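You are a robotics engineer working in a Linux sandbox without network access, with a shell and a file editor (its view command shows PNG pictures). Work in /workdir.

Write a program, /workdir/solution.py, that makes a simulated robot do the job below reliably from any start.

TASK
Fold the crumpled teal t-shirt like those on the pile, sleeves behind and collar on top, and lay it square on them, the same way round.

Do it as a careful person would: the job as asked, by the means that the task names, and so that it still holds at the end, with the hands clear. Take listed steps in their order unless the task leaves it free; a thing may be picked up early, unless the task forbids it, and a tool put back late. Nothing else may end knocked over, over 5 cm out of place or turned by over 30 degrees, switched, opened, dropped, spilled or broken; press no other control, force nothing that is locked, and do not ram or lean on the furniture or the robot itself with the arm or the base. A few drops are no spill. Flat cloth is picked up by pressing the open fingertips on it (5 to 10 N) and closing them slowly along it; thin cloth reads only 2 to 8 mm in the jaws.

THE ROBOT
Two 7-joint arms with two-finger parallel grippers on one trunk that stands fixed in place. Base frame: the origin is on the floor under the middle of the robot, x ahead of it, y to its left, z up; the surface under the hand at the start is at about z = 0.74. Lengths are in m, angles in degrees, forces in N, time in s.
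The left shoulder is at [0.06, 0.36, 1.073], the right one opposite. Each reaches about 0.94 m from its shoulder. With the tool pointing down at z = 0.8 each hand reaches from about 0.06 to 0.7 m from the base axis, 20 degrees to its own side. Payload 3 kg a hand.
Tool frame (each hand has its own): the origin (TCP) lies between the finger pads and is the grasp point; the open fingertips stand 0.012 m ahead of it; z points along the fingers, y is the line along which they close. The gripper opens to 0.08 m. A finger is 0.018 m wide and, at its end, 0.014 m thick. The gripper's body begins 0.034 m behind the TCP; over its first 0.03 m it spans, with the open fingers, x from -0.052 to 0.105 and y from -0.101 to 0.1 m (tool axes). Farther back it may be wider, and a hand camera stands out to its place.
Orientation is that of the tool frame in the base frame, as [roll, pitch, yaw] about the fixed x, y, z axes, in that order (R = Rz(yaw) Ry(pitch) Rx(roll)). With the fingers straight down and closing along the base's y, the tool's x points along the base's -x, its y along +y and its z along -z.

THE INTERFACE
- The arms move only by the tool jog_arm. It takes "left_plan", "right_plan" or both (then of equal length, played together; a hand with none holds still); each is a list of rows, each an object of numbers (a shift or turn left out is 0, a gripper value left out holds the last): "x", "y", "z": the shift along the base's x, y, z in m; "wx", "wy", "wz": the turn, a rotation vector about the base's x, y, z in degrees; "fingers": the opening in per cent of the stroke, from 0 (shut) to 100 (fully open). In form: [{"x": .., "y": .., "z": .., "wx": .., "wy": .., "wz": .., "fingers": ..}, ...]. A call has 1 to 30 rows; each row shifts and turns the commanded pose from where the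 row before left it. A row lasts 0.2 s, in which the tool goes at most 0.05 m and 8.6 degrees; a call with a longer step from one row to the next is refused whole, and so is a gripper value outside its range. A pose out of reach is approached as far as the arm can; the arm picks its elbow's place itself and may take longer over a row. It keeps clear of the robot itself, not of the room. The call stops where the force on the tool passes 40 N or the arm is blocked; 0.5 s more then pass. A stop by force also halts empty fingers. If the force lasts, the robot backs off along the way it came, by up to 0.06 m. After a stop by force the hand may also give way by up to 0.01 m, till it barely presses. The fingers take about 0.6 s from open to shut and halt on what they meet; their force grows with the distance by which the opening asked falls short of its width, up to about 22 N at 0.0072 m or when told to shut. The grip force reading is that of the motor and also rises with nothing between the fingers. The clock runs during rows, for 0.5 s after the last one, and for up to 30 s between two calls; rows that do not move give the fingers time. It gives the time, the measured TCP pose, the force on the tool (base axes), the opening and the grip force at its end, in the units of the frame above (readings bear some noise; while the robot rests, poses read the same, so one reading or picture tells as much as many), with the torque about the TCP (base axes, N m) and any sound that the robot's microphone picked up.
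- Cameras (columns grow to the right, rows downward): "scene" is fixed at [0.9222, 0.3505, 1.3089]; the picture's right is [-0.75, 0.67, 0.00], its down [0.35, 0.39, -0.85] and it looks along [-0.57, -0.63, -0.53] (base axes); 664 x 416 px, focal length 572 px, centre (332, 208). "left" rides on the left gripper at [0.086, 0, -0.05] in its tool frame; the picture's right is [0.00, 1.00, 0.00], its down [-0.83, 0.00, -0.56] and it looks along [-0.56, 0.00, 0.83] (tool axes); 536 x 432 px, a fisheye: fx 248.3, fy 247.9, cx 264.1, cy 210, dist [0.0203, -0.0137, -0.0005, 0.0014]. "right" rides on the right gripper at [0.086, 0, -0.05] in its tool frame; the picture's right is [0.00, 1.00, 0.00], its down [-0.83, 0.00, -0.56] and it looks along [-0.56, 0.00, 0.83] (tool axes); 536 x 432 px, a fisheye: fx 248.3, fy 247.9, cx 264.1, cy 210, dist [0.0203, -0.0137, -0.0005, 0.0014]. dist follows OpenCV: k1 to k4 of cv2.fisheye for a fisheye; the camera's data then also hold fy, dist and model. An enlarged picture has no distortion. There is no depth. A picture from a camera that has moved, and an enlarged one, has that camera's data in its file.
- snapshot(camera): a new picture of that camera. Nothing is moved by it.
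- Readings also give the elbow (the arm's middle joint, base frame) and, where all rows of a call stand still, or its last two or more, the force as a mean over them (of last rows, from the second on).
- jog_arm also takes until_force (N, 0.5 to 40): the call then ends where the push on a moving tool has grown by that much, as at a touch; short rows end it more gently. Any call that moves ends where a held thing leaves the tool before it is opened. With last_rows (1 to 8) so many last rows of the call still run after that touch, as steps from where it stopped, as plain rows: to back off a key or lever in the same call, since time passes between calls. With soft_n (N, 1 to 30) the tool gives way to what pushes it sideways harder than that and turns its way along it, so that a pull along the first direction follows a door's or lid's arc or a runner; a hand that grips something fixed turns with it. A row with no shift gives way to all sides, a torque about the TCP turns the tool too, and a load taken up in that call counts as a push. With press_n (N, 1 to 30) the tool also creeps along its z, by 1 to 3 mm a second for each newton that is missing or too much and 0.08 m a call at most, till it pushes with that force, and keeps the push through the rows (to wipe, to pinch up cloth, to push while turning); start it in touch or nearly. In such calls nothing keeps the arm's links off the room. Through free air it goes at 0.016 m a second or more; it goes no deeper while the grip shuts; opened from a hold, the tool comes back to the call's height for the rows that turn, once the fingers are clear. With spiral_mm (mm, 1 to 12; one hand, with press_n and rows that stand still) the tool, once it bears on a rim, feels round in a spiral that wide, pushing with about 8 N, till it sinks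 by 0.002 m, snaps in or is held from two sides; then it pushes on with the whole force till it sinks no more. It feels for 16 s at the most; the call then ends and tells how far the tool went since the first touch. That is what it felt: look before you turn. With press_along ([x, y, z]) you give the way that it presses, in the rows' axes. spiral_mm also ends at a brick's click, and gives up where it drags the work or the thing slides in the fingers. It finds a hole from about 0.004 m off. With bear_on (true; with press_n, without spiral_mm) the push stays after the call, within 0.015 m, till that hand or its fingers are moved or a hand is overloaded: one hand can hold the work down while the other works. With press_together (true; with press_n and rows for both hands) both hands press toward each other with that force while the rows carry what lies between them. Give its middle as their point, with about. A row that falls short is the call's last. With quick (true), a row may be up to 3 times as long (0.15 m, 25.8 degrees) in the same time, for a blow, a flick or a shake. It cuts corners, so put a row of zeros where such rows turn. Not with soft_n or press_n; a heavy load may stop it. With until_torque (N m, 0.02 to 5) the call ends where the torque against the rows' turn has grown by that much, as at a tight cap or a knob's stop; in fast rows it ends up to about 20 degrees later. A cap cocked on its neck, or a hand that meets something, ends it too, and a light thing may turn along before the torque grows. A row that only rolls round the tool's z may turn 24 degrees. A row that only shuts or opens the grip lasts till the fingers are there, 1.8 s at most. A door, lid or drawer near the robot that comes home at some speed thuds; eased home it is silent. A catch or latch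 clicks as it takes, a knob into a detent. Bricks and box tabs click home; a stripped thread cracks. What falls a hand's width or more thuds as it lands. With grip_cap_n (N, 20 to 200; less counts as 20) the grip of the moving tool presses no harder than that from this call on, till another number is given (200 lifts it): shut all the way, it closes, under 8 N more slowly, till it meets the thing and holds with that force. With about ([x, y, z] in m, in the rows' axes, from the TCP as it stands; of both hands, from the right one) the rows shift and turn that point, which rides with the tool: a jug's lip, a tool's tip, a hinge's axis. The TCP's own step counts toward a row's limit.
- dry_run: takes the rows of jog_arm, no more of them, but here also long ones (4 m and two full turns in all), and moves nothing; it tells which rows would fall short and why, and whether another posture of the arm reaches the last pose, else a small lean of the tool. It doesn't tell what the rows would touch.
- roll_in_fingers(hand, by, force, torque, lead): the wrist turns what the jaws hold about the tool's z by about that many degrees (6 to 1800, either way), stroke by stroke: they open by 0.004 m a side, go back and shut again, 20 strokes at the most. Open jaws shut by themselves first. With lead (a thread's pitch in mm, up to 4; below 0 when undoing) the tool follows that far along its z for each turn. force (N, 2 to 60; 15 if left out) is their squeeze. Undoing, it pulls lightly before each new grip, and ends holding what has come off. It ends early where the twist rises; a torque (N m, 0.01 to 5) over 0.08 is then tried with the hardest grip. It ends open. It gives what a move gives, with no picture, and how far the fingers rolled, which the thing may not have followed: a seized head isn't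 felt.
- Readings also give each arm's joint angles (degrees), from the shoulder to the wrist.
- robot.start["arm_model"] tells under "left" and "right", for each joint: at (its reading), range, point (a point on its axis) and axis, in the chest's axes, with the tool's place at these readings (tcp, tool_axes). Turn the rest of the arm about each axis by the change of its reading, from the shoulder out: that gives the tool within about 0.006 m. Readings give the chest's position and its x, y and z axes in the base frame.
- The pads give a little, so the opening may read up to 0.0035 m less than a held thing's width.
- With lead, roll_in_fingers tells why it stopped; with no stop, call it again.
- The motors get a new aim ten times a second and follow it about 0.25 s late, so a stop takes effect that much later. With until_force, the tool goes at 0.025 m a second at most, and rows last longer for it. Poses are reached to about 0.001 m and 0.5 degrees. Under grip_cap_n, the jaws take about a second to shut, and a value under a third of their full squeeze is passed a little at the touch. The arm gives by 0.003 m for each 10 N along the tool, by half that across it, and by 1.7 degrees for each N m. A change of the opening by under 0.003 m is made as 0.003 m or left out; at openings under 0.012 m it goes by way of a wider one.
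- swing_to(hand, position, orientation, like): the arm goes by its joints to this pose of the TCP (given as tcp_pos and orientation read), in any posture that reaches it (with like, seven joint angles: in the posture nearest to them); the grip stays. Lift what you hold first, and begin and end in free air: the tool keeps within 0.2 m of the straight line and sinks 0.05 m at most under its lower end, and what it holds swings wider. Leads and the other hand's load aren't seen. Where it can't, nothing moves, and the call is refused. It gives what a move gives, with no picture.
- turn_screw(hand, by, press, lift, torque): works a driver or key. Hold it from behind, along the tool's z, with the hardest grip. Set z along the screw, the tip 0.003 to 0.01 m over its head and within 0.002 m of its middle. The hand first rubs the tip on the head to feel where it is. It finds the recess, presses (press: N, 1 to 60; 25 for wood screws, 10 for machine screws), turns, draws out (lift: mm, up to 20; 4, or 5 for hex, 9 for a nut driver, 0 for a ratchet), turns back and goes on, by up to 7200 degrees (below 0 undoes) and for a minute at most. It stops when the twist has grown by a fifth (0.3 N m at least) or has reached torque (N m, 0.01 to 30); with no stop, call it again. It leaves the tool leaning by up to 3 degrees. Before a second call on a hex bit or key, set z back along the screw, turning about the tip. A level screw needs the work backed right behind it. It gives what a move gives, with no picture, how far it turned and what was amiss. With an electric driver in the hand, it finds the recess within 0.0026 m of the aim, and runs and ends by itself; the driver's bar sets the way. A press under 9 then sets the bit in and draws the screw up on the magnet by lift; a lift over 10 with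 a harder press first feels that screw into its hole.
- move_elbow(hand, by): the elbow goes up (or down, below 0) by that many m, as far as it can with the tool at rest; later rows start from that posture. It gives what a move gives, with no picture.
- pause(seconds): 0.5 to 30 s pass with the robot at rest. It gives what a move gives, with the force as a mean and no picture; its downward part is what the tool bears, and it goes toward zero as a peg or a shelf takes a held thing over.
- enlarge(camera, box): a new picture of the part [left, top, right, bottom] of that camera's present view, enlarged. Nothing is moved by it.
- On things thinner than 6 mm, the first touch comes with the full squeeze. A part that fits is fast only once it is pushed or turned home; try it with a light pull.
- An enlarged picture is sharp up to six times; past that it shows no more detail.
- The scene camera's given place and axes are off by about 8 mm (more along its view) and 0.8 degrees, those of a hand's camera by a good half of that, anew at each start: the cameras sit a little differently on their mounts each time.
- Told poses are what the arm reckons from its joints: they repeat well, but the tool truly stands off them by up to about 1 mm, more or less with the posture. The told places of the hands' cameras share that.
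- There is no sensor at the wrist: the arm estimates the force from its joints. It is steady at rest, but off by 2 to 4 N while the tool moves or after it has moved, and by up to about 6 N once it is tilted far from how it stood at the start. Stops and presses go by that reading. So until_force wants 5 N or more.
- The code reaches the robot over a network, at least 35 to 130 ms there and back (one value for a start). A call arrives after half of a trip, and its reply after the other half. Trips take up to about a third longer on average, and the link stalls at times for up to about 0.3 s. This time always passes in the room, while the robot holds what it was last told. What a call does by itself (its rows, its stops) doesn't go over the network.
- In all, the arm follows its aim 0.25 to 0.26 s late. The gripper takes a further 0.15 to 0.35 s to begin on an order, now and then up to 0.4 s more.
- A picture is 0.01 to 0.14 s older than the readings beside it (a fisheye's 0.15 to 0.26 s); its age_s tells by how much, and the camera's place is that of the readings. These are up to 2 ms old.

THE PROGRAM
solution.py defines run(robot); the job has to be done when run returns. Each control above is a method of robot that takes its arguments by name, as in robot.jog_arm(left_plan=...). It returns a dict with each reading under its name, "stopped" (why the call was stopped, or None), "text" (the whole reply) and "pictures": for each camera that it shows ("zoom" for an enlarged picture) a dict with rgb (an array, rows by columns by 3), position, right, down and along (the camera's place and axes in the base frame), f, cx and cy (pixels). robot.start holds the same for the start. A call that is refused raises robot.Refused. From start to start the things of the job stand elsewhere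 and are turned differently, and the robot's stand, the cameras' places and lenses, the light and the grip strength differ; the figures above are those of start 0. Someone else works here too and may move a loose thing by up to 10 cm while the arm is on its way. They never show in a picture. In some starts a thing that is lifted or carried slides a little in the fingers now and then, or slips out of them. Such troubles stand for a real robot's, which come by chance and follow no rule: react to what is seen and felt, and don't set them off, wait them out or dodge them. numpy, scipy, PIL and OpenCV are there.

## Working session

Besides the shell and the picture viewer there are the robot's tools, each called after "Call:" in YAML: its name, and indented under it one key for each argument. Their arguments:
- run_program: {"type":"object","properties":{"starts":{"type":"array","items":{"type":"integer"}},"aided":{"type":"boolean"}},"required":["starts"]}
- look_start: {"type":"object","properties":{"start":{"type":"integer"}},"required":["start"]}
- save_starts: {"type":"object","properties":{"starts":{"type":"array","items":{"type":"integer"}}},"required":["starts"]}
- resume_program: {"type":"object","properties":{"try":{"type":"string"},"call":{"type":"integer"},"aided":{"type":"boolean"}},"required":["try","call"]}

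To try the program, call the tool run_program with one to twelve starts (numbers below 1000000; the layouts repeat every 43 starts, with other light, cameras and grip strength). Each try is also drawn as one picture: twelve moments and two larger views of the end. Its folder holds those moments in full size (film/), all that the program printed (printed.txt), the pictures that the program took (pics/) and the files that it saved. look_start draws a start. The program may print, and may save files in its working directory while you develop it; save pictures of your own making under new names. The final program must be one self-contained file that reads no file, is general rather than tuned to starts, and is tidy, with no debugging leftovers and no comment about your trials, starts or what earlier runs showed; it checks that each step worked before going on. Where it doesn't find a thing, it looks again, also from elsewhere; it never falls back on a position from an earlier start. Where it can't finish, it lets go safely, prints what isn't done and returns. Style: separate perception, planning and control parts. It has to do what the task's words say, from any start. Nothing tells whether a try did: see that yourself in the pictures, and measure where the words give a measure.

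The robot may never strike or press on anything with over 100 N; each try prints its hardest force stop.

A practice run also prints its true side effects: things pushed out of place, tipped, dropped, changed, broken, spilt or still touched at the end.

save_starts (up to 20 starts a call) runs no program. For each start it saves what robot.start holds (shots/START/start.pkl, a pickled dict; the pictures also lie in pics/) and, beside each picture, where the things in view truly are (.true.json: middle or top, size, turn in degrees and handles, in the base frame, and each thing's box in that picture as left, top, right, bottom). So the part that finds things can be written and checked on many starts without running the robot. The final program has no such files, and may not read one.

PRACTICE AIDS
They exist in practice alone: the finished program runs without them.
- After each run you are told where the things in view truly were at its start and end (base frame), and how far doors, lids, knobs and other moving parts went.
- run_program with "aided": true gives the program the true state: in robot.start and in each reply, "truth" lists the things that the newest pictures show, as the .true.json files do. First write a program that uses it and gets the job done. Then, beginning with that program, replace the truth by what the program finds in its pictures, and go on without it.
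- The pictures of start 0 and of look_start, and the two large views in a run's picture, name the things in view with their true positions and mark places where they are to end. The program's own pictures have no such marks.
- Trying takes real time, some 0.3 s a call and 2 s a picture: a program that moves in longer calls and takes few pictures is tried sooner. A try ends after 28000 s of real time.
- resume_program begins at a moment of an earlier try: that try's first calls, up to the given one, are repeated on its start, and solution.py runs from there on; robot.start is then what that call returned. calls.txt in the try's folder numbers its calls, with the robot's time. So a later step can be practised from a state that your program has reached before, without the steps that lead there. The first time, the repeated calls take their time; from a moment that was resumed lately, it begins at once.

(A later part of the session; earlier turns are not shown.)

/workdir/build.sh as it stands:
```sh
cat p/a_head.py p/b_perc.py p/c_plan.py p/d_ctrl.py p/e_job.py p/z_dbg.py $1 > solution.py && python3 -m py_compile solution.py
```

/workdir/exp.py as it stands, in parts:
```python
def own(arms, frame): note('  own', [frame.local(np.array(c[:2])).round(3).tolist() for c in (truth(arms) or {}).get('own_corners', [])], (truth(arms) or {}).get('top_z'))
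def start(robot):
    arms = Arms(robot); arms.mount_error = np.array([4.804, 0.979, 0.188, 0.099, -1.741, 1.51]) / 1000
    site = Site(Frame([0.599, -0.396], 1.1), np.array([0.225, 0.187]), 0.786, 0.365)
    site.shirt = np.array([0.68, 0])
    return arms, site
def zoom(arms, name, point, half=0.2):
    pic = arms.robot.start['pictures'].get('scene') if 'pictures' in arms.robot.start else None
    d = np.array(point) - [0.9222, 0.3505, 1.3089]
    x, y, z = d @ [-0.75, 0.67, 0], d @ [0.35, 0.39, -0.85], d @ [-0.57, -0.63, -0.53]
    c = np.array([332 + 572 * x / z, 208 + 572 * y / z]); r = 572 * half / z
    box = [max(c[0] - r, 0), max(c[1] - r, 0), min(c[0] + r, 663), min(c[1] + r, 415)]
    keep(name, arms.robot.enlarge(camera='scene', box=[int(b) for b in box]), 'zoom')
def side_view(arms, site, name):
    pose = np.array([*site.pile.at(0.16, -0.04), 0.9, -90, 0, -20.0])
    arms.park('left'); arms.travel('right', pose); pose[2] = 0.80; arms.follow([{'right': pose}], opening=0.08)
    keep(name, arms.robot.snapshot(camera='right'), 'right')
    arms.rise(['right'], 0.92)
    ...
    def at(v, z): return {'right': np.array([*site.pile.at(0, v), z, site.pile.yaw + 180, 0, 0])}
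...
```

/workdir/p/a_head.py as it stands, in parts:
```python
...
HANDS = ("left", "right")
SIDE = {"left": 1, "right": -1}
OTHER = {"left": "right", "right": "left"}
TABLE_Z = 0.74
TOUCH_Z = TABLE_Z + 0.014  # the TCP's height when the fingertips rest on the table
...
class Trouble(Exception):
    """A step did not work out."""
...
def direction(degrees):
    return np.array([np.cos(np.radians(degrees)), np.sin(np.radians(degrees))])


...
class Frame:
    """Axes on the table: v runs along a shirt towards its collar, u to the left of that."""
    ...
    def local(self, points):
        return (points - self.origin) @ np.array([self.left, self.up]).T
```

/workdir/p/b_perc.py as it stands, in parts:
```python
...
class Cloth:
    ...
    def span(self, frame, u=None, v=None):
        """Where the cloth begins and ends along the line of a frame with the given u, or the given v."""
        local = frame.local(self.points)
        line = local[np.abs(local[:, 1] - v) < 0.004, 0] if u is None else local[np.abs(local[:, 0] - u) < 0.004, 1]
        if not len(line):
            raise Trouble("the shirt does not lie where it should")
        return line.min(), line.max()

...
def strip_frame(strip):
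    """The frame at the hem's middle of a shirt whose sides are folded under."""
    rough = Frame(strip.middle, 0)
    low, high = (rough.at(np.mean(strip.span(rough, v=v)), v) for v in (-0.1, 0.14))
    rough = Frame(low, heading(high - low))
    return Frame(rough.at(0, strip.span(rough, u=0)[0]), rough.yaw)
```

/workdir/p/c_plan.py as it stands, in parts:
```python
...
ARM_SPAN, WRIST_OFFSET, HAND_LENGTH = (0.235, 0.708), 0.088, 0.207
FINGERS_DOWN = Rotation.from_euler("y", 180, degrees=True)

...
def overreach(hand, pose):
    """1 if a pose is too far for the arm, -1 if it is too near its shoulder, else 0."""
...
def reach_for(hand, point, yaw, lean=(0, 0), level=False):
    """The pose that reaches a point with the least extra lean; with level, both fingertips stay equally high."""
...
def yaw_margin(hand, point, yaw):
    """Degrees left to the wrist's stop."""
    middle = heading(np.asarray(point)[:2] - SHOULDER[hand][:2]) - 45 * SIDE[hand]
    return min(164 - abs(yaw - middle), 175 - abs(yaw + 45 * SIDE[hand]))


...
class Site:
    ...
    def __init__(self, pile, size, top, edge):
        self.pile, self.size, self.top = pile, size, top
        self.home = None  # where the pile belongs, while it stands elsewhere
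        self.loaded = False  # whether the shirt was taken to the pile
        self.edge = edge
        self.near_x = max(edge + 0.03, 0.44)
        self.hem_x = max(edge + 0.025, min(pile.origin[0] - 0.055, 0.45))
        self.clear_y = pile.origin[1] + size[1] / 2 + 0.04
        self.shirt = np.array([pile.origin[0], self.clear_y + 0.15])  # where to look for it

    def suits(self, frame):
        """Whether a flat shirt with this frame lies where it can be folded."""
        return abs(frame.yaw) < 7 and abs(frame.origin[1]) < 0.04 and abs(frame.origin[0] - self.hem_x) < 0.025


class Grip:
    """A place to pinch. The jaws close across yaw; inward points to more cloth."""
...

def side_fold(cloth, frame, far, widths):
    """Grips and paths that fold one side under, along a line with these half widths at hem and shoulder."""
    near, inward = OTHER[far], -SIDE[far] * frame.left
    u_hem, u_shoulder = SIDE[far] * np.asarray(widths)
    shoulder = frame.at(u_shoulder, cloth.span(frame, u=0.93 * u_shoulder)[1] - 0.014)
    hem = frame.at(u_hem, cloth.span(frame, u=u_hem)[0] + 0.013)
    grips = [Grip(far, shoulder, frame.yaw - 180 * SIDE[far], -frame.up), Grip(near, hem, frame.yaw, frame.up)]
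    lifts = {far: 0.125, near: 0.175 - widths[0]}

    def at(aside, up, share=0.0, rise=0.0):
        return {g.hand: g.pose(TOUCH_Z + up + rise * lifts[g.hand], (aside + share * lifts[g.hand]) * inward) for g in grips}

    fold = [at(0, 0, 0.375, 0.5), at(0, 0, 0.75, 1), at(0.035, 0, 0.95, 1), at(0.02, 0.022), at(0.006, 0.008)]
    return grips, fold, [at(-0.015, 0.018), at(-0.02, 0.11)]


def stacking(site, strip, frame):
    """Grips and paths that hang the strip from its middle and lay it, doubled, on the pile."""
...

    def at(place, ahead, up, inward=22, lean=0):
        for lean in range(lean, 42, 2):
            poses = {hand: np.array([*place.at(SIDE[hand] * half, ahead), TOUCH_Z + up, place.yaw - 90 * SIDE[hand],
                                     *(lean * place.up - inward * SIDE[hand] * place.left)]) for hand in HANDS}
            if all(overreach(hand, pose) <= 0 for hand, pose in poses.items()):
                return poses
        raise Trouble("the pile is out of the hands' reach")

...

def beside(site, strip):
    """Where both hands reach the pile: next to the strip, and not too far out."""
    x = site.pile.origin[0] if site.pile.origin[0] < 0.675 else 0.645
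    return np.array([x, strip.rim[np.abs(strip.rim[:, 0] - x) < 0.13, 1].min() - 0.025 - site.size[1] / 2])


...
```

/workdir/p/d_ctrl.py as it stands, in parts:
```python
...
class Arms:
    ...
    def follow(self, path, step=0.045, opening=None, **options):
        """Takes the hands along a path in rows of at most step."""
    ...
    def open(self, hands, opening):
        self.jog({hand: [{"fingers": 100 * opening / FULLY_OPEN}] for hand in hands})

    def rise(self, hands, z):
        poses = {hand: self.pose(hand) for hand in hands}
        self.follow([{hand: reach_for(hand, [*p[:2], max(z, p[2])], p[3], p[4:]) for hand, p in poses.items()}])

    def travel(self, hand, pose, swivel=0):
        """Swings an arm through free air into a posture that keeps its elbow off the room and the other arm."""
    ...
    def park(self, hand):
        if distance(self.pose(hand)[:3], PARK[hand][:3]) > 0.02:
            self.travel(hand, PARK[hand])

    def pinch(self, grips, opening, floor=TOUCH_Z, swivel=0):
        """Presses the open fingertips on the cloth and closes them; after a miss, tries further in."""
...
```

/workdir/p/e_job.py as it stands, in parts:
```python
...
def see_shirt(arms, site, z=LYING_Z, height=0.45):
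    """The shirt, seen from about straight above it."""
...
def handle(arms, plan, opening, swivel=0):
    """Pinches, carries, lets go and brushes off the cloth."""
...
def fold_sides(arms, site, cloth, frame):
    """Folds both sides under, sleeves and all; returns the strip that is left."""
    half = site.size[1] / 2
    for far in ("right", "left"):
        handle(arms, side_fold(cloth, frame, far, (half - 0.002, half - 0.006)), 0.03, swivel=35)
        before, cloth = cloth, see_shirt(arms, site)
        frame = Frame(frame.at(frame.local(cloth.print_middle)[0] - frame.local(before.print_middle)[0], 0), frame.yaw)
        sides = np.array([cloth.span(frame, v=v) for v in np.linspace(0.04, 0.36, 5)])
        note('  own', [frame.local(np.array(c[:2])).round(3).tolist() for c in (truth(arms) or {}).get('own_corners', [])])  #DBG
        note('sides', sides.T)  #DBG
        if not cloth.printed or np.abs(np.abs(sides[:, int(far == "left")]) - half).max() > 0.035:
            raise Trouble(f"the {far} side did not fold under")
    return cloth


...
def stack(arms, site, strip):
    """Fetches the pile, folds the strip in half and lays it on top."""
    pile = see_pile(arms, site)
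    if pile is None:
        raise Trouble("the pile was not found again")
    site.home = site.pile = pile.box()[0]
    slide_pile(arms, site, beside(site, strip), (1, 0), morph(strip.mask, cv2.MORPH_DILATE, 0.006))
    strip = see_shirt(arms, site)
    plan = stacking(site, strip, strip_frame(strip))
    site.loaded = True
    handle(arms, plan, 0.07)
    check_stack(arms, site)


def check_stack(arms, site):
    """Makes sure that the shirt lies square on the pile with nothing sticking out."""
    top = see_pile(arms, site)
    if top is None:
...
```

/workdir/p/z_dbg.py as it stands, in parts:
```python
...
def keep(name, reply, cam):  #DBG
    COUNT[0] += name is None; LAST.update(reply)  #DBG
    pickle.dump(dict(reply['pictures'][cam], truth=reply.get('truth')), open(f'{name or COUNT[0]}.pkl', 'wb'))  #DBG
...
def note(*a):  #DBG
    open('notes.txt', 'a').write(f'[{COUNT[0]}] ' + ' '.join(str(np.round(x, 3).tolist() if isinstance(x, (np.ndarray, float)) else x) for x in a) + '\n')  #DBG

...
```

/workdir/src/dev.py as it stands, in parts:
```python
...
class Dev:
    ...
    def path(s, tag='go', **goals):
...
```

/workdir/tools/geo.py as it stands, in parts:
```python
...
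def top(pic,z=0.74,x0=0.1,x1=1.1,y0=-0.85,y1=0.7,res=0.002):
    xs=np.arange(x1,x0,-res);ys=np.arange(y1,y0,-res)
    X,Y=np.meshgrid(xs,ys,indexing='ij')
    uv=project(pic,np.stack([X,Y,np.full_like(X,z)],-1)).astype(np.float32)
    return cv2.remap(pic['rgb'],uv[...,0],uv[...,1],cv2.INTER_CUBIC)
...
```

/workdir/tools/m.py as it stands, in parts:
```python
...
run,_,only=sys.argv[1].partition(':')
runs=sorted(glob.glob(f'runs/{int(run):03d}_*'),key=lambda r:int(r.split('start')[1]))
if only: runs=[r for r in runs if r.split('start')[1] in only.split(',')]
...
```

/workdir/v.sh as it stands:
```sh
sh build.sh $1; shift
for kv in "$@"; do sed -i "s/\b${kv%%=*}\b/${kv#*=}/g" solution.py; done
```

View /workdir/view/a.png

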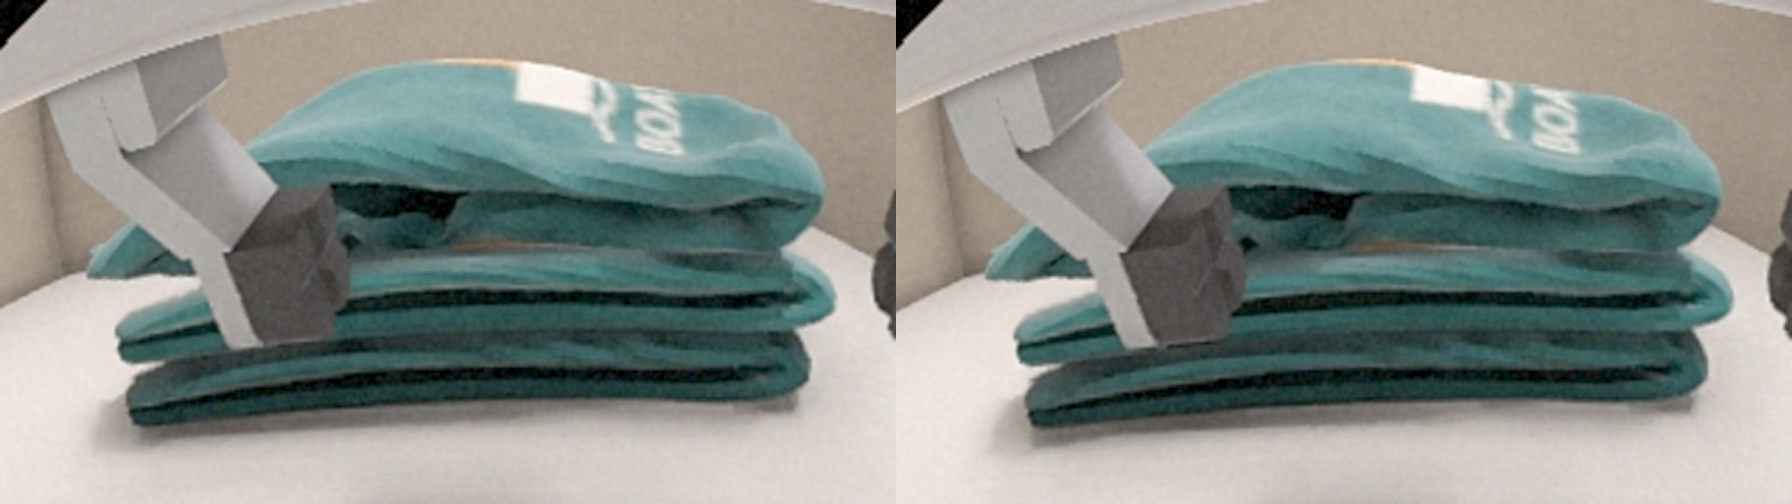

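```bash
cd /workdir; cat >> exp_h.py <<'E'
def view_from(arms, name, point, head, dist=0.16, z=0.785, hand='right'):
    d = direction(head)
    yaw = max((head - 360, head, head + 360), key=lambda y: yaw_margin(hand, point - dist * d, y))
    pose = np.array([*(point - dist * d), 0.9, yaw, *(20 * d)])
    arms.park(OTHER[hand]); arms.travel(hand, pose); pose[2] = z; arms.follow([{hand: pose}], opening=0.08)
    keep(name, arms.robot.snapshot(camera=hand), hand)
    arms.rise([hand], 0.92)
def press(arms, point, floor, force=10, opening=0.0, yaw=0):
    arms.follow([{'right': reach_for('right', [*point, floor + 0.07], yaw)}], opening=opening)
    arms.follow([{'right': reach_for('right', [*point, floor + 0.02], yaw)}])
    arms.follow([{'right': reach_for('right', [*point, floor - 0.005], yaw)}], until_force=force)
    z = arms.pose('right')[2]
    arms.follow([{'right': reach_for('right', [*point, floor + 0.07], yaw)}])
    return z
E
cat > exp_e3.py <<'E'
def main(robot):
    arms, site = start(robot)
    site.pile = Frame([0.6, -0.235], 2.4); site.home = Frame([0.599, -0.396], 1.1); site.shirt = np.array([0.67, 0])
    strip = see_shirt(arms, site); f = strip_frame(strip); own(arms, f)
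    view_from(arms, 's0', f.at(0, 0.27), -90, 0.17, hand='left')
    view_from(arms, 's1', f.at(0, 0.0), 0, 0.08)
    arms.park('left'); arms.travel('right', reach_for('right', [*f.at(0, 0.3), 0.9], 0))
    note([press(arms, f.at(u, v), TOUCH_Z, opening=0.03) for u, v in ((0, 0.3), (0.055, 0.3), (-0.055, 0.3), (0, 0.24), (0.055, 0.24), (-0.055, 0.24), (0, 0.34))])
    strip = see_shirt(arms, site); own(arms, f)
    view_from(arms, 's2', f.at(0, 0.27), -90, 0.17, hand='left')
E
cat exp_h.py exp_e3.py > exp.py; sh v.sh exp.py ATTEMPTS=1 END=0.04 LEAN=0 LOW=0.014 BRUSH=0.02 OPENING=0.017
cat > tools/side.py <<'E'
import sys,pickle,glob,cv2,numpy as np
ims=[]
for a in sys.argv[1:]:
    r,n=a.split('/'); r,_,s=r.partition(':')
    a=pickle.load(open(glob.glob(f'runs/{int(r):03d}_start{s or "*"}/{n}.pkl')[0],'rb'))['rgb'][::-1,::-1,::-1]
    a=a[30:190,60:476]; a=cv2.resize(a,None,fx=1.55,fy=1.55,interpolation=cv2.INTER_CUBIC); ims.append((255*(a/255.)**0.6).astype(np.uint8))
while len(ims)%3: ims.append(ims[0]*0)
cv2.imwrite('view/b.png',np.vstack([np.hstack(ims[i:i+3]) for i in range(0,len(ims),3)]))
E
```

```text
(no output)
```

Call:
resume_program:
  try: "runs/045_start5"
  call: 123
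  aided: true

```text
start 5: the program ran to its end; ended at 341 s after 50 calls; force stops 0; side effects: ts pile was pushed out of place; picture: runs/055_start5/film.png
truly, at the start (base frame, m): teal t-shirt middle [0.649, -0.086, 0.766], its own corners (two of the hem, then the upper outer ends) [[0.58, -0.178, 0.742], [0.593, -0.004, 0.747], [0.645, -0.044, 0.741], [0.637, -0.13, 0.741]], the middle of its top edge [0.674, -0.019, 0.751], 22% lying open; folded teal t-shirt middle [0.6, -0.397, 0.771], turned -89.0 degrees; folded teal t-shirt middle [0.61, -0.393, 0.75], turned -91.0 degrees
truly, at the end (base frame, m): teal t-shirt middle [0.68, -0.002, 0.749], its own corners (two of the hem, then the upper outer ends) [[0.462, 0.03, 0.749], [0.467, -0.04, 0.742], [0.797, -0.016, 0.741], [0.782, 0.069, 0.741]], the middle of its top edge [0.878, 0.002, 0.742], 52% lying open; folded teal t-shirt middle [0.6, -0.235, 0.771], turned -88.0 degrees; folded teal t-shirt middle [0.611, -0.237, 0.75], turned -89.0 degrees
```

```bash
cd /workdir; cat runs/055*/notes.txt | cut -c1-300; python3 tools/side.py 55/s0 55/s1 55/s2; python3 - <<'E'
import pickle,glob
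for r in sorted(glob.glob('runs/050*')):
    out=[]
    for k in range(8,17):
        try: out.append([t['top_z'] for t in pickle.load(open(f'{r}/{k}.pkl','rb'))['truth'] if t['name']=='teal t-shirt'])
        except Exception: pass
    print(r,out)
E
```

```text
[1]   own [[0.04, 0.006], [-0.03, 0.013], [-0.012, 0.345], [0.073, 0.33]] 0.778
[1] [np.float64(0.7602), np.float64(0.7619), np.float64(0.7579), np.float64(0.7593), np.float64(0.7596), np.float64(0.7573), np.float64(0.7619)]
[2]   own [[0.041, 0.011], [-0.029, 0.015], [-0.011, 0.345], [0.074, 0.331]] 0.769
runs/050_start1 [[0.769], [0.766], [0.779], [0.769], [0.769], [0.769], [0.769], [0.769]]
runs/050_start10 [[0.769], [0.773], [0.77], [0.772], [0.776], [0.776], [0.776], [0.776], [0.835]]
runs/050_start16 [[0.769], [0.768], [0.786], [0.766], [0.772], [0.772], [0.772], [0.772], [0.822]]
runs/050_start19 [[0.768], [0.779], [0.77], [0.768], [0.771], [0.771], [0.771], [0.771], [0.821]]
runs/050_start22 [[0.772], [0.775], [0.781], [0.767], [0.778], [0.778], [0.778], [0.778]]
runs/050_start23 [[0.77], [0.77], [0.775]]
runs/050_start27 [[0.774], [0.779], [0.771], [0.774], [0.779], [0.779], [0.779], [0.779], [0.829]]
runs/050_start34 [[0.769], [0.787], [0.779]]
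```

View /workdir/view/b.png

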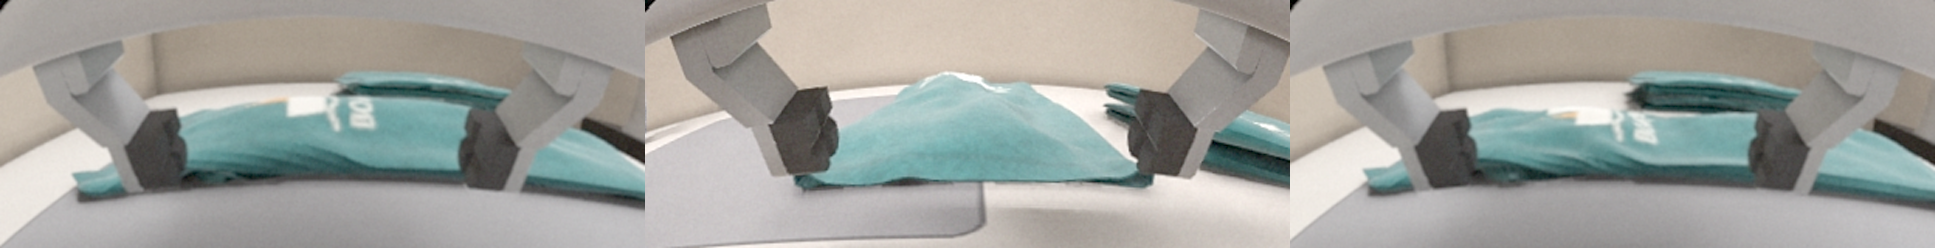

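```bash
cd /workdir; cat >> p/c_plan.py <<'E'


def patting_path(frame, spots, floor):
    """A path on which the right hand's open fingertips pat the cloth down at spots of a frame."""
    return [{"right": reach_for("right", [*frame.at(*spot), floor + up], frame.yaw, level=True)}
            for spot in spots for up in (0.045, 0, 0.045)]
E
cat > exp_e2.py <<'E'
def pat(arms, path, opening):
    arms.park('left'); p = path[0]['right'].copy(); p[2] += 0.06; arms.travel('right', p)
    arms.follow(path + [{'right': np.array([*path[-1]['right'][:2], p[2], *path[-1]['right'][3:]])}], step=0.025, opening=opening)
def main(robot):
    arms, site = start(robot)
    site.pile = Frame([0.6, -0.235], 2.4); site.home = Frame([0.599, -0.396], 1.1); site.shirt = np.array([0.67, 0])
    strip = see_shirt(arms, site); own(arms, site.pile)
    if PRE:
        pat(arms, patting_path(strip_frame(strip), [(0, v) for v in (0.33, 0.28, 0.23, 0.18, 0.13)], TOUCH_Z + 0.008), 0.04)
        strip = see_shirt(arms, site); own(arms, site.pile)
    grips, carry, leave = stacking(site, strip, strip_frame(strip))
    site.loaded = True
    arms.pinch(grips, 0.07)
    arms.follow(carry, step=0.025)
    arms.open(HANDS, OPENING)
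    arms.follow(leave)
    try: check_stack(arms, site)
    except Trouble as t: note(t)
    side_view(arms, site, 's0')
    pat(arms, patting_path(site.pile, [(u, v) for v in (-0.075, -0.035, 0.005, 0.045) for u in (-0.022, 0.022)], site.top + 0.014 + 0.012), 0.07)
    try: check_stack(arms, site)
    except Trouble as t: note(t)
    side_view(arms, site, 's1')
    zoom(arms, 'z1', [0.58, -0.235, 0.8], 0.16)
E
cat exp_h.py exp_e2.py > exp.py; sh v.sh exp.py ATTEMPTS=1 END=0.032 LEAN=0 LOW=0.014 BRUSH=0.02 OPENING=0.017 PRE=1
```

```text
(no output)
```

Call:
resume_program:
  try: "runs/045_start5"
  call: 123
  aided: true

```text
start 5: the program ran to its end; ended at 362 s after 38 calls; force stops 0; side effects: ts pile was pushed out of place; picture: runs/056_start5/film.png
truly, at the start (base frame, m): teal t-shirt middle [0.649, -0.086, 0.766], its own corners (two of the hem, then the upper outer ends) [[0.58, -0.178, 0.742], [0.593, -0.004, 0.747], [0.645, -0.044, 0.741], [0.637, -0.13, 0.741]], the middle of its top edge [0.674, -0.019, 0.751], 22% lying open; folded teal t-shirt middle [0.6, -0.397, 0.771], turned -89.0 degrees; folded teal t-shirt middle [0.61, -0.393, 0.75], turned -91.0 degrees
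truly, at the end (base frame, m): teal t-shirt middle [0.584, -0.233, 0.799], its own corners (two of the hem, then the upper outer ends) [[0.645, -0.204, 0.785], [0.645, -0.258, 0.785], [0.629, -0.243, 0.793], [0.637, -0.178, 0.787]], the middle of its top edge [0.704, -0.225, 0.783], 27% lying open; folded teal t-shirt middle [0.6, -0.235, 0.771], turned -88.0 degrees; folded teal t-shirt middle [0.611, -0.237, 0.75], turned -89.0 degrees
```

```bash
cd /workdir; cat runs/056*/notes.txt | cut -c1-300; NOT=1 HALF=0.18 python3 tools/m.py 56 400 ^3 ^4 z1;  python3 tools/side.py 56/s0 56/s1; python3 -c "
import cv2,numpy as np
a=cv2.imread('view/a.png');b=cv2.imread('view/b.png')[:,:1290];a=np.pad(a,((0,0),(0,90),(0,0)));cv2.imwrite('view/a.png',np.vstack([a,b]))"
```

```text
[1]   own [[0.27, -0.132], [0.199, -0.127], [0.21, 0.206], [0.295, 0.194]] 0.778
[2]   own [[0.27, -0.131], [0.199, -0.127], [0.21, 0.206], [0.295, 0.194]] 0.77
[2]   pinch {'left': ([0.658, 0.04, 0.756, -88.864, 0.566, -13.692], 0.0042), 'right': ([0.66, -0.059, 0.756, 90.975, -0.042, 14.001], 0.0049)}
[3]   truth [[0.088, -0.104], [-0.087, -0.106], [-0.083, 0.089], [0.084, 0.09]] own [[0.029, 0.046], [-0.023, 0.043], [-0.008, 0.029], [0.053, 0.04]] neck [0.004, 0.108] 0.836 est [0.0, 0.0]
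[3] stacked [-0.086, 0.089, -0.116, 0.109] [0.011, -0.04] 0.906
[4]   truth [[0.09, -0.11], [-0.088, -0.106], [-0.084, 0.091], [0.087, 0.092]] own [[0.029, 0.046], [-0.025, 0.044], [-0.009, 0.029], [0.055, 0.039]] neck [0.006, 0.104] 0.828 est [0.0, 0.0]
[4] stacked [-0.089, 0.09, -0.117, 0.11] [0.011, -0.04] 0.918
```

View /workdir/view/a.png

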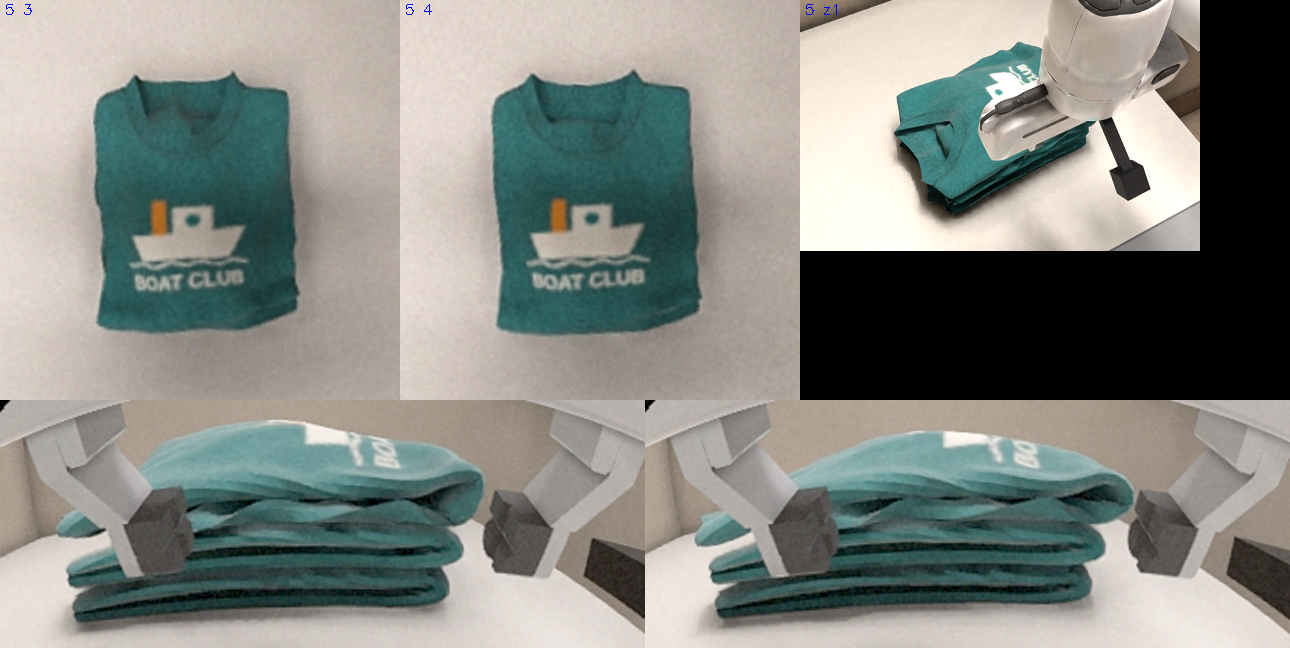

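```bash
cd /workdir; python3 - <<'E'
s=open('p/c_plan.py').read()
def rep(a,b):
    global s
    assert a in s, a
    s=s.replace(a,b)
rep("self.hem_x = max(edge + 0.025, min(pile.origin[0] - 0.055, 0.45))","self.hem_x = max(edge - 0.005, min(pile.origin[0] - 0.055, 0.45))")
rep("""        return abs(frame.yaw) < 7 and abs(frame.origin[1]) < 0.04 and abs(frame.origin[0] - self.hem_x) < 0.025
""","""        x, y = frame.origin
        return abs(frame.yaw) < 7 and abs(y) < 0.04 and max(self.hem_x - 0.025, self.edge - 0.02) < x < self.hem_x + 0.022
""")
rep("def side_fold(cloth, frame, far, widths):","def side_fold(site, cloth, frame, far, widths):")
rep("""    grips = [Grip(far, shoulder,""","""    shoulder -= max(shoulder[0] - FARTHEST_X, 0) * frame.up
    hem += max(site.edge + 0.014 - hem[0], 0) * frame.up
    grips = [Grip(far, shoulder,""")
rep("FINGERS_DOWN =","FARTHEST_X = 0.862  # up to here a hand can fold cloth across the robot's middle\nFINGERS_DOWN =")
old=s[s.index('    def at(place, ahead, up, inward=22'):s.index('def beside(')]
rep(old,'''    def at(place, ahead, up, inward=22):
        for lean in range(0, 42, 2):
            poses = {hand: np.array([*place.at(SIDE[hand] * half, ahead), TOUCH_Z + up, place.yaw - 90 * SIDE[hand],
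                                     *(lean * place.up - inward * SIDE[hand] * place.left)]) for hand in HANDS}
            if all(overreach(hand, pose) <= 0 for hand, pose in poses.items()):
                return poses
        raise Trouble("the pile is out of the hands' reach")

    pile, rise, hang = site.pile, site.top - TABLE_Z, length - 0.025
    end = 0.036 - length / 2
    carry = [at(crease, 0.01, 0.1, 14), at(crease, 0.02, rise + hang + 0.015), at(pile, end + hang, rise + hang + 0.015),
             at(pile, end + 0.55 * hang, rise + 0.55 * hang), at(pile, end + 0.02, rise + 0.04), at(pile, end, rise + 0.014)]
    return grips, carry, [at(pile, end - 0.02, rise + 0.024), at(pile, end - 0.025, rise + 0.11)]


def patting_path(site):
    """A path on which the right hand's open fingertips pat down the shirt on the pile."""
    spots = [(u, v) for v in (-0.075, -0.035, 0.005, 0.045) for u in (-0.022, 0.022)]
    stops = [(spots[0], 0.12), *((spot, up) for spot in spots for up in (0.07, 0.024, 0.07)), (spots[-1], 0.12)]
    return [{"right": reach_for("right", [*site.pile.at(*spot), site.top + up], site.pile.yaw)} for spot, up in stops]


''')
s=s[:s.index('\n\ndef patting_path(frame, spots')]
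open('p/c_plan.py','w').write(s)
s=open('p/e_job.py').read()
rep("side_fold(cloth, frame, far, (half - 0.002, half - 0.006))","side_fold(site, cloth, frame, far, (half + 0.005, half + 0.001))")
rep("""    handle(arms, plan, 0.07)
    check_stack(arms, site)
""","""    handle(arms, plan, 0.07)
    pats = patting_path(site)
    arms.park("left")
    arms.travel("right", pats[0]["right"])
    arms.follow(pats[1:], step=0.025, opening=0.065)
    check_stack(arms, site)
""")
rep("""    site.loaded = True
""","""    site.loaded = True
    note('strip', np.array([strip.span(strip_frame(strip), v=v) for v in np.linspace(0.02, 0.38, 7)]).T, strip_frame(strip).local(strip.print_middle))  #DBG
""")
open('p/e_job.py','w').write(s)
E
tail -5 p/c_plan.py; sh v.sh "" ATTEMPTS=1
```

```text
    by = range_of(hand)
    if by <= 0:
        raise Trouble("the pile is out of reach")
    legs = ([(-0.02, 0.14), (-0.02, 0.06)], [(-0.02, 0)], [(by / 2, 0), (by, 0)], [(by - 0.02, 0.005), (by - 0.02, 0.14)])
    return hand, [[{hand: at(hand, ahead, low + up)} for ahead, up in leg] for leg in legs], by
```

Call:
run_program:
  starts: [1,22,23,27,34,16,10,19]
  aided: true

```text
start 1: the program ran to its end; ended at 377 s after 153 calls; force stops 1, the hardest at 40 N; side effects: none; picture: runs/057_start1/film.png
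truly, at the start (base frame, m): teal t-shirt middle [0.52, -0.208, 0.766], its own corners (two of the hem, then the upper outer ends) [[0.454, -0.302, 0.742], [0.462, -0.128, 0.747], [0.515, -0.166, 0.741], [0.51, -0.253, 0.741]], the middle of its top edge [0.543, -0.141, 0.751], 22% lying open; folded teal t-shirt middle [0.5, -0.497, 0.771], turned -89.0 degrees; folded teal t-shirt middle [0.51, -0.493, 0.75], turned -91.0 degrees
truly, at the end (base frame, m): teal t-shirt middle [0.459, -0.485, 0.793], its own corners (two of the hem, then the upper outer ends) [[0.555, -0.431, 0.786], [0.51, -0.541, 0.794], [0.505, -0.513, 0.786], [0.519, -0.472, 0.789]], the middle of its top edge [0.581, -0.487, 0.783], 29% lying open; folded teal t-shirt middle [0.503, -0.496, 0.771], turned -93.0 degrees; shaft oiler middle [0.355, 0.688, 0.781], turned -97.0 degrees; folded teal t-shirt middle [0.508, -0.5, 0.75], turned -93.0 degrees; grease pot middle [0.423, 0.687, 0.763], turned -83.0 degrees; cell tester middle [0.491, 0.687, 0.772], turned -76.0 degrees
Starting over: stopped in row 16 (right hand): the force on the tool passed its limit at 40 N (the readings are from after the stop); the commanded pose is now the measured one.
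The shirt is not folded neatly on the pile: stopped in row 16 (right hand): the force on the tool passed its limit at 40 N (the readings are from after the stop); the commanded pose is now the measured one.

start 22: the program ran to its end; ended at 364 s after 145 calls; force stops 1, the hardest at 40 N; side effects: ts pile was pushed out of place; picture: runs/057_start22/film.png
truly, at the start (base frame, m): teal t-shirt middle [0.482, -0.087, 0.766], its own corners (two of the hem, then the upper outer ends) [[0.403, -0.169, 0.742], [0.438, 0.001, 0.747], [0.484, -0.044, 0.741], [0.465, -0.129, 0.741]], the middle of its top edge [0.516, -0.024, 0.751], 22% lying open; folded teal t-shirt middle [0.5, -0.397, 0.771], turned -89.0 degrees; folded teal t-shirt middle [0.51, -0.393, 0.75], turned -91.0 degrees
truly, at the end (base frame, m): teal t-shirt middle [0.447, -0.242, 0.793], its own corners (two of the hem, then the upper outer ends) [[0.519, -0.212, 0.784], [0.51, -0.298, 0.786], [0.505, -0.241, 0.787], [0.507, -0.206, 0.79]], the middle of its top edge [0.568, -0.242, 0.783], 29% lying open; folded teal t-shirt middle [0.494, -0.253, 0.771], turned -93.0 degrees; folded teal t-shirt middle [0.502, -0.256, 0.75], turned -93.0 degrees
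Starting over: the shirt sticks out over the pile.
The shirt is not folded neatly on the pile: stopped in row 7 (right hand): the force on the tool passed its limit at 40 N (the readings are from after the stop); the commanded pose is now the measured one.

start 23: the program ran to its end; ended at 427 s after 189 calls; force stops 0; side effects: none; picture: runs/057_start23/film.png
truly, at the start (base frame, m): teal t-shirt middle [0.739, -0.07, 0.766], its own corners (two of the hem, then the upper outer ends) [[0.716, -0.183, 0.742], [0.654, -0.02, 0.747], [0.718, -0.034, 0.741], [0.747, -0.116, 0.741]], the middle of its top edge [0.733, 0.001, 0.751], 22% lying open; folded teal t-shirt middle [0.7, -0.397, 0.771], turned -89.0 degrees; folded teal t-shirt middle [0.71, -0.393, 0.75], turned -91.0 degrees
truly, at the end (base frame, m): teal t-shirt middle [0.669, -0.388, 0.795], its own corners (two of the hem, then the upper outer ends) [[0.728, -0.325, 0.794], [0.734, -0.443, 0.788], [0.732, -0.396, 0.791], [0.723, -0.35, 0.788]], the middle of its top edge [0.792, -0.396, 0.783], 30% lying open
The shirt lies folded on the pile.

start 27: the program ran to its end; ended at 357 s after 149 calls; force stops 0; side effects: none; picture: runs/057_start27/film.png
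truly, at the start (base frame, m): teal t-shirt middle [0.443, -0.282, 0.766], its own corners (two of the hem, then the upper outer ends) [[0.389, -0.383, 0.742], [0.377, -0.209, 0.747], [0.433, -0.241, 0.741], [0.438, -0.328, 0.741]], the middle of its top edge [0.458, -0.213, 0.751], 22% lying open; folded teal t-shirt middle [0.45, -0.547, 0.771], turned -89.0 degrees; folded teal t-shirt middle [0.46, -0.543, 0.75], turned -91.0 degrees
truly, at the end (base frame, m): teal t-shirt middle [0.424, -0.542, 0.795], its own corners (two of the hem, then the upper outer ends) [[0.504, -0.499, 0.789], [0.494, -0.594, 0.789], [0.481, -0.579, 0.796], [0.458, -0.548, 0.788]], the middle of its top edge [0.543, -0.541, 0.783], 30% lying open; shaft oiler middle [0.305, 0.638, 0.781], turned -97.0 degrees; grease pot middle [0.373, 0.638, 0.763], turned -83.0 degrees; cell tester middle [0.441, 0.638, 0.772], turned -76.0 degrees; folded teal t-shirt middle [0.454, -0.542, 0.771], turned -92.0 degrees; receiver battery middle [0.509, 0.638, 0.768], turned -104.0 degrees; folded teal t-shirt middle [0.461, -0.548, 0.75], turned -93.0 degrees
The shirt lies folded on the pile.

start 34: the program ran to its end; ended at 406 s after 165 calls; force stops 0; side effects: none; picture: runs/057_start34/film.png
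truly, at the start (base frame, m): teal t-shirt middle [0.765, -0.264, 0.766], its own corners (two of the hem, then the upper outer ends) [[0.68, -0.341, 0.742], [0.725, -0.173, 0.747], [0.769, -0.221, 0.741], [0.745, -0.305, 0.741]], the middle of its top edge [0.802, -0.203, 0.751], 22% lying open; folded teal t-shirt middle [0.7, -0.547, 0.771], turned -89.0 degrees; folded teal t-shirt middle [0.71, -0.543, 0.75], turned -91.0 degrees
truly, at the end (base frame, m): teal t-shirt middle [0.678, -0.543, 0.793], its own corners (two of the hem, then the upper outer ends) [[0.784, -0.488, 0.787], [0.756, -0.589, 0.79], [0.731, -0.557, 0.791], [0.726, -0.518, 0.787]], the middle of its top edge [0.792, -0.553, 0.783], 29% lying open; shaft oiler middle [0.555, 0.638, 0.781], turned -97.0 degrees
The shirt lies folded on the pile.

start 16: the program ran to its end; ended at 361 s after 149 calls; force stops 0; side effects: none; picture: runs/057_start16/film.png
truly, at the start (base frame, m): teal t-shirt middle [0.725, -0.099, 0.766], its own corners (two of the hem, then the upper outer ends) [[0.666, -0.197, 0.742], [0.66, -0.023, 0.747], [0.716, -0.057, 0.741], [0.718, -0.144, 0.741]], the middle of its top edge [0.742, -0.03, 0.751], 22% lying open; folded teal t-shirt middle [0.65, -0.397, 0.771], turned -89.0 degrees; folded teal t-shirt middle [0.66, -0.393, 0.75], turned -91.0 degrees
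truly, at the end (base frame, m): teal t-shirt middle [0.618, -0.391, 0.794], its own corners (two of the hem, then the upper outer ends) [[0.699, -0.322, 0.783], [0.706, -0.444, 0.792], [0.667, -0.412, 0.799], [0.661, -0.388, 0.787]], the middle of its top edge [0.731, -0.391, 0.783], 30% lying open; folded teal t-shirt middle [0.645, -0.388, 0.771], turned -91.0 degrees
The shirt lies folded on the pile.

start 10: the program ran to its end; ended at 375 s after 150 calls; force stops 0; side effects: none; picture: runs/057_start10/film.png
truly, at the start (base frame, m): teal t-shirt middle [0.608, -0.297, 0.766], its own corners (two of the hem, then the upper outer ends) [[0.576, -0.407, 0.742], [0.528, -0.239, 0.747], [0.59, -0.259, 0.741], [0.612, -0.343, 0.741]], the middle of its top edge [0.608, -0.226, 0.751], 22% lying open; folded teal t-shirt middle [0.55, -0.597, 0.771], turned -89.0 degrees; folded teal t-shirt middle [0.56, -0.593, 0.75], turned -91.0 degrees
truly, at the end (base frame, m): teal t-shirt middle [0.536, -0.588, 0.796], its own corners (two of the hem, then the upper outer ends) [[0.603, -0.553, 0.783], [0.568, -0.638, 0.792], [0.585, -0.6, 0.783], [0.582, -0.591, 0.789]], the middle of its top edge [0.666, -0.584, 0.783], 30% lying open; shaft oiler middle [0.405, 0.588, 0.781], turned -97.0 degrees; grease pot middle [0.473, 0.588, 0.763], turned -83.0 degrees; cell tester middle [0.541, 0.588, 0.772], turned -76.0 degrees; receiver battery middle [0.609, 0.588, 0.768], turned -104.0 degrees
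The shirt lies folded on the pile.

start 19: the program ran to its end; ended at 374 s after 149 calls; force stops 0; side effects: none; picture: runs/057_start19/film.png
truly, at the start (base frame, m): teal t-shirt middle [0.628, -0.308, 0.766], its own corners (two of the hem, then the upper outer ends) [[0.56, -0.4, 0.742], [0.571, -0.227, 0.747], [0.623, -0.266, 0.741], [0.616, -0.352, 0.741]], the middle of its top edge [0.652, -0.241, 0.751], 22% lying open; folded teal t-shirt middle [0.65, -0.597, 0.771], turned -89.0 degrees; folded teal t-shirt middle [0.66, -0.593, 0.75], turned -91.0 degrees
truly, at the end (base frame, m): teal t-shirt middle [0.64, -0.588, 0.795], its own corners (two of the hem, then the upper outer ends) [[0.722, -0.566, 0.783], [0.704, -0.619, 0.8], [0.701, -0.606, 0.802], [0.682, -0.575, 0.794]], the middle of its top edge [0.759, -0.572, 0.783], 30% lying open; shaft oiler middle [0.505, 0.588, 0.781], turned -97.0 degrees; grease pot middle [0.573, 0.588, 0.763], turned -83.0 degrees
The shirt lies folded on the pile.
```

```bash
cd /workdir; cat > tools/fin.py <<'E'
import sys,glob,os,pickle,cv2,numpy as np
sys.path.insert(0,'tools')
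from geo import *
# fin.py run[:starts] size back... : top views of the k-th last numbered pictures
run,_,only=sys.argv[1].partition(':')
runs=sorted(glob.glob(f'runs/{int(run):03d}_*'),key=lambda r:int(r.split('start')[1]))
if only: runs=[r for r in runs if r.split('start')[1] in only.split(',')]
S=int(sys.argv[2]);H=float(os.environ.get('HALF',0.17));ims=[]
for b in sys.argv[3:] or ['1']:
  for r in runs:
    ks=sorted(int(os.path.basename(f)[:-4]) for f in glob.glob(r+'/[0-9]*.pkl'))
    k=ks[-int(b)]; pic=pickle.load(open(f'{r}/{k}.pkl','rb')); c=pic['centre']
    a=top(pic,0.795,c[0]-H,c[0]+H,c[1]-H,c[1]+H,2*H/S)[:S,:S,::-1]; im=np.zeros((S,S,3),np.uint8)
    im[:a.shape[0],:a.shape[1]]=np.clip(a*(235/max(np.percentile(a.max(2),90),60)),0,255)
    cv2.putText(im,r.split('start')[1]+f' {k}',(4,14),0,0.5,(255,0,0),1); ims.append(im)
n=int(os.environ.get('COLS',min(len(runs),1980//S)))
while len(ims)%n: ims.append(ims[0]*0)
cv2.imwrite('view/a.png',np.vstack([np.hstack(ims[i:i+n]) for i in range(0,len(ims),n)]))
E
for r in runs/057*; do echo "== $r"; grep "strip\|stacked\|truth\|pushed\|TROUBLE" $r/notes.txt | sed 's/, /,/g; s/0\.\([0-9]\)/.\1/g; s/own.*neck/neck/' | cut -c1-170; grep pinch $r/notes.txt | tail -1 | grep -o "\], 0\.[0-9]*)" | tr '\n' ' '; echo; done; COLS=4 python3 tools/fin.py 57 380 1
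```

```text
== runs/057_start1
[14] pushed right [.0,1.0] .288 [.498,-.205] 2.437 True
[15] strip [[-.086,-.09,-.089,-.088,-.091,-.092,-.093],[.108,.087,.09,.089,.086,.089,.092]] [.002,.285]
[16]   truth [[.095,-.14],[-.085,-.128],[-.097,.059],[.096,.062]] neck [.012,.078] .816 est [.001,-.003]
[16] stacked [-.094,.101,-.135,.098] [.006,-.064] .874
[16] TROUBLE stopped in row 16 (right hand): the force on the tool passed its limit at 40 N (the readings are from after the stop); the commanded pose is now the measured
[17] pushed right [-.0,-1.0] .291 [.482,-.492] -2.603 True
], 0.0076) ], 0.0083) 
== runs/057_start10
[14] pushed right [.0,1.0] .375 [.546,-.219] 2.337 True
[15] strip [[-.09,-.092,-.09,-.088,-.09,-.09,-.086],[.096,.092,.088,.086,.088,.09,.092]] [.005,.284]
[16]   truth [[.085,-.103],[-.083,-.099],[-.102,.083],[.103,.087]] neck [.007,.112] .819 est [-.001,-.005]
[16] stacked [-.101,.099,-.118,.118] [.008,-.031] .844
[17] pushed right [-.0,-1.0] .378 [.548,-.589] -2.291 True
[18]   truth [[-.083,-.099],[-.102,.086],[.104,.087],[.087,-.102]] neck [.011,.115] .819 est [.001,-.003]
[18] stacked [-.1,.1,-.117,.119] [.011,-.029] .845
], 0.0053) ], 0.0065) 
== runs/057_start16
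[14] pushed right [.0,1.0] .16 [.645,-.231] 3.576 True
[15] strip [[-.096,-.096,-.092,-.089,-.089,-.097,-.103],[.096,.094,.091,.093,.093,.097,.103]] [.009,.279]
[16]   truth [[.097,-.114],[-.096,-.119],[-.114,.061],[.104,.071]] neck [-.001,.084] .817 est [.001,-.003]
[16] stacked [-.108,.101,-.125,.098] [.007,-.047] .865
[17] pushed right [-.0,-1.0] .163 [.63,-.39] -1.332 True
[18]   truth [[-.096,-.119],[-.114,.062],[.105,.071],[.097,-.113]] neck [-.001,.086] .816 est [-.002,-.015]
[18] stacked [-.105,.105,-.111,.111] [.011,-.033] .865
], 0.0076) ], 0.0078) 
== runs/057_start19
[14] pushed right [.0,1.0] .377 [.648,-.216] 3.468 True
[15] strip [[-.084,-.083,-.087,-.088,-.089,-.092,-.1],[.086,.085,.087,.092,.093,.096,.096]] [.012,.28]
[16]   truth [[.091,-.105],[-.081,-.108],[-.1,.081],[.108,.085]] neck [.025,.107] .818 est [.0,-.002]
[16] stacked [-.101,.105,-.114,.11] [.013,-.039] .865
[17] pushed right [-.0,-1.0] .38 [.647,-.593] .0 True
[18]   truth [[-.079,-.11],[-.103,.079],[.105,.087],[.094,-.103]] neck [.021,.109] .818 est [-.0,-.003]
[18] stacked [-.101,.103,-.111,.111] [.016,-.035] .874
], 0.0065) ], 0.0044) 
== runs/057_start22
[14] pushed right [.0,1.0] .188 [.496,-.202] 2.437 True
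[15] strip [[-.087,-.083,-.087,-.089,-.088,-.09,-.086],[.087,.087,.085,.083,.08,.086,.088]] [-.0,.277]
[16]   truth [[.087,-.143],[-.082,-.129],[-.079,.069],[.106,.056]] neck [.012,.075] .817 est [.001,-.002]
[16] stacked [-.085,.101,-.139,.098] [.011,-.064] .87
[16] TROUBLE the shirt sticks out over the pile
], 0.0078) ], 0.0067) 
== runs/057_start23
[14] pushed right [.0,1.0] .18 [.698,-.212] 2.386 True
[15] pushed right [-1.0,-.0] .053 [.638,-.211] 1.146 True
[16] strip [[-.091,-.095,-.097,-.097,-.097,-.095,-.093],[.097,.097,.097,.093,.093,.095,.101]] [.002,.289]
[17]   truth [[.097,-.126],[-.091,-.123],[-.097,.08],[.098,.078]] neck [-.002,.091] .815 est [-.0,-.002]
[17] stacked [-.102,.099,-.134,.101] [.002,-.042] .894
[18] pushed right [1.0,.0] .06 [.68,-.213] .0 True
[19] pushed right [1.0,.0] .018 [.681,-.213] .0 True
[20] pushed right [1.0,.0] .017 [.681,-.213] .0 True
[21] pushed right [1.0,.0] .017 [.681,-.214] .0 True
[22] pushed right [-.0,-1.0] .181 [.683,-.393] .0 True
[23]   truth [[-.085,-.127],[-.099,.078],[.096,.081],[.101,-.121]] neck [-.004,.093] .815 est [-.001,-.016]
[23] stacked [-.101,.101,-.115,.115] [.005,-.027] .895
], 0.0079) ], 0.0076) 
== runs/057_start27
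[14] pushed right [.0,1.0] .329 [.445,-.214] 2.337 True
[15] strip [[-.095,-.092,-.092,-.091,-.091,-.092,-.092],[.095,.092,.092,.089,.087,.09,.096]] [-.001,.291]
[16]   truth [[.093,-.126],[-.088,-.125],[-.094,.084],[.1,.07]] neck [.004,.087] .82 est [.001,-.005]
[16] stacked [-.098,.101,-.131,.101] [-.002,-.047] .882
[17] pushed right [-.0,-1.0] .331 [.435,-.541] .0 True
[18]   truth [[.097,-.122],[-.085,-.127],[-.097,.081],[.097,.075]] neck [.001,.089] .819 est [.001,-.019]
[18] stacked [-.099,.099,-.115,.115] [.002,-.026] .883
], 0.0072) ], 0.0072) 
== runs/057_start34
[14] pushed right [.0,1.0] .327 [.698,-.215] 1.193 True
[15] pushed right [-1.0,-.0] .053 [.637,-.214] .0 True
[16] strip [[-.1,-.09,-.088,-.086,-.087,-.087,-.085],[.091,.09,.088,.088,.086,.085,.095]] [.003,.282]
[17]   truth [[.088,-.12],[-.085,-.126],[-.093,.084],[.09,.086]] neck [-.005,.091] .813 est [.001,-.002]
[17] stacked [-.094,.096,-.123,.103] [.001,-.04] .873
[18] pushed right [1.0,.0] .061 [.684,-.213] .0 True
[19] pushed right [-.0,-1.0] .334 [.686,-.542] -3.652 True
[20]   truth [[-.089,-.123],[-.093,.087],[.091,.084],[.084,-.122]] neck [-.003,.093] .813 est [.001,-.013]
[20] stacked [-.096,.095,-.111,.111] [.001,-.029] .883
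], 0.0073) ], 0.0072) 
```

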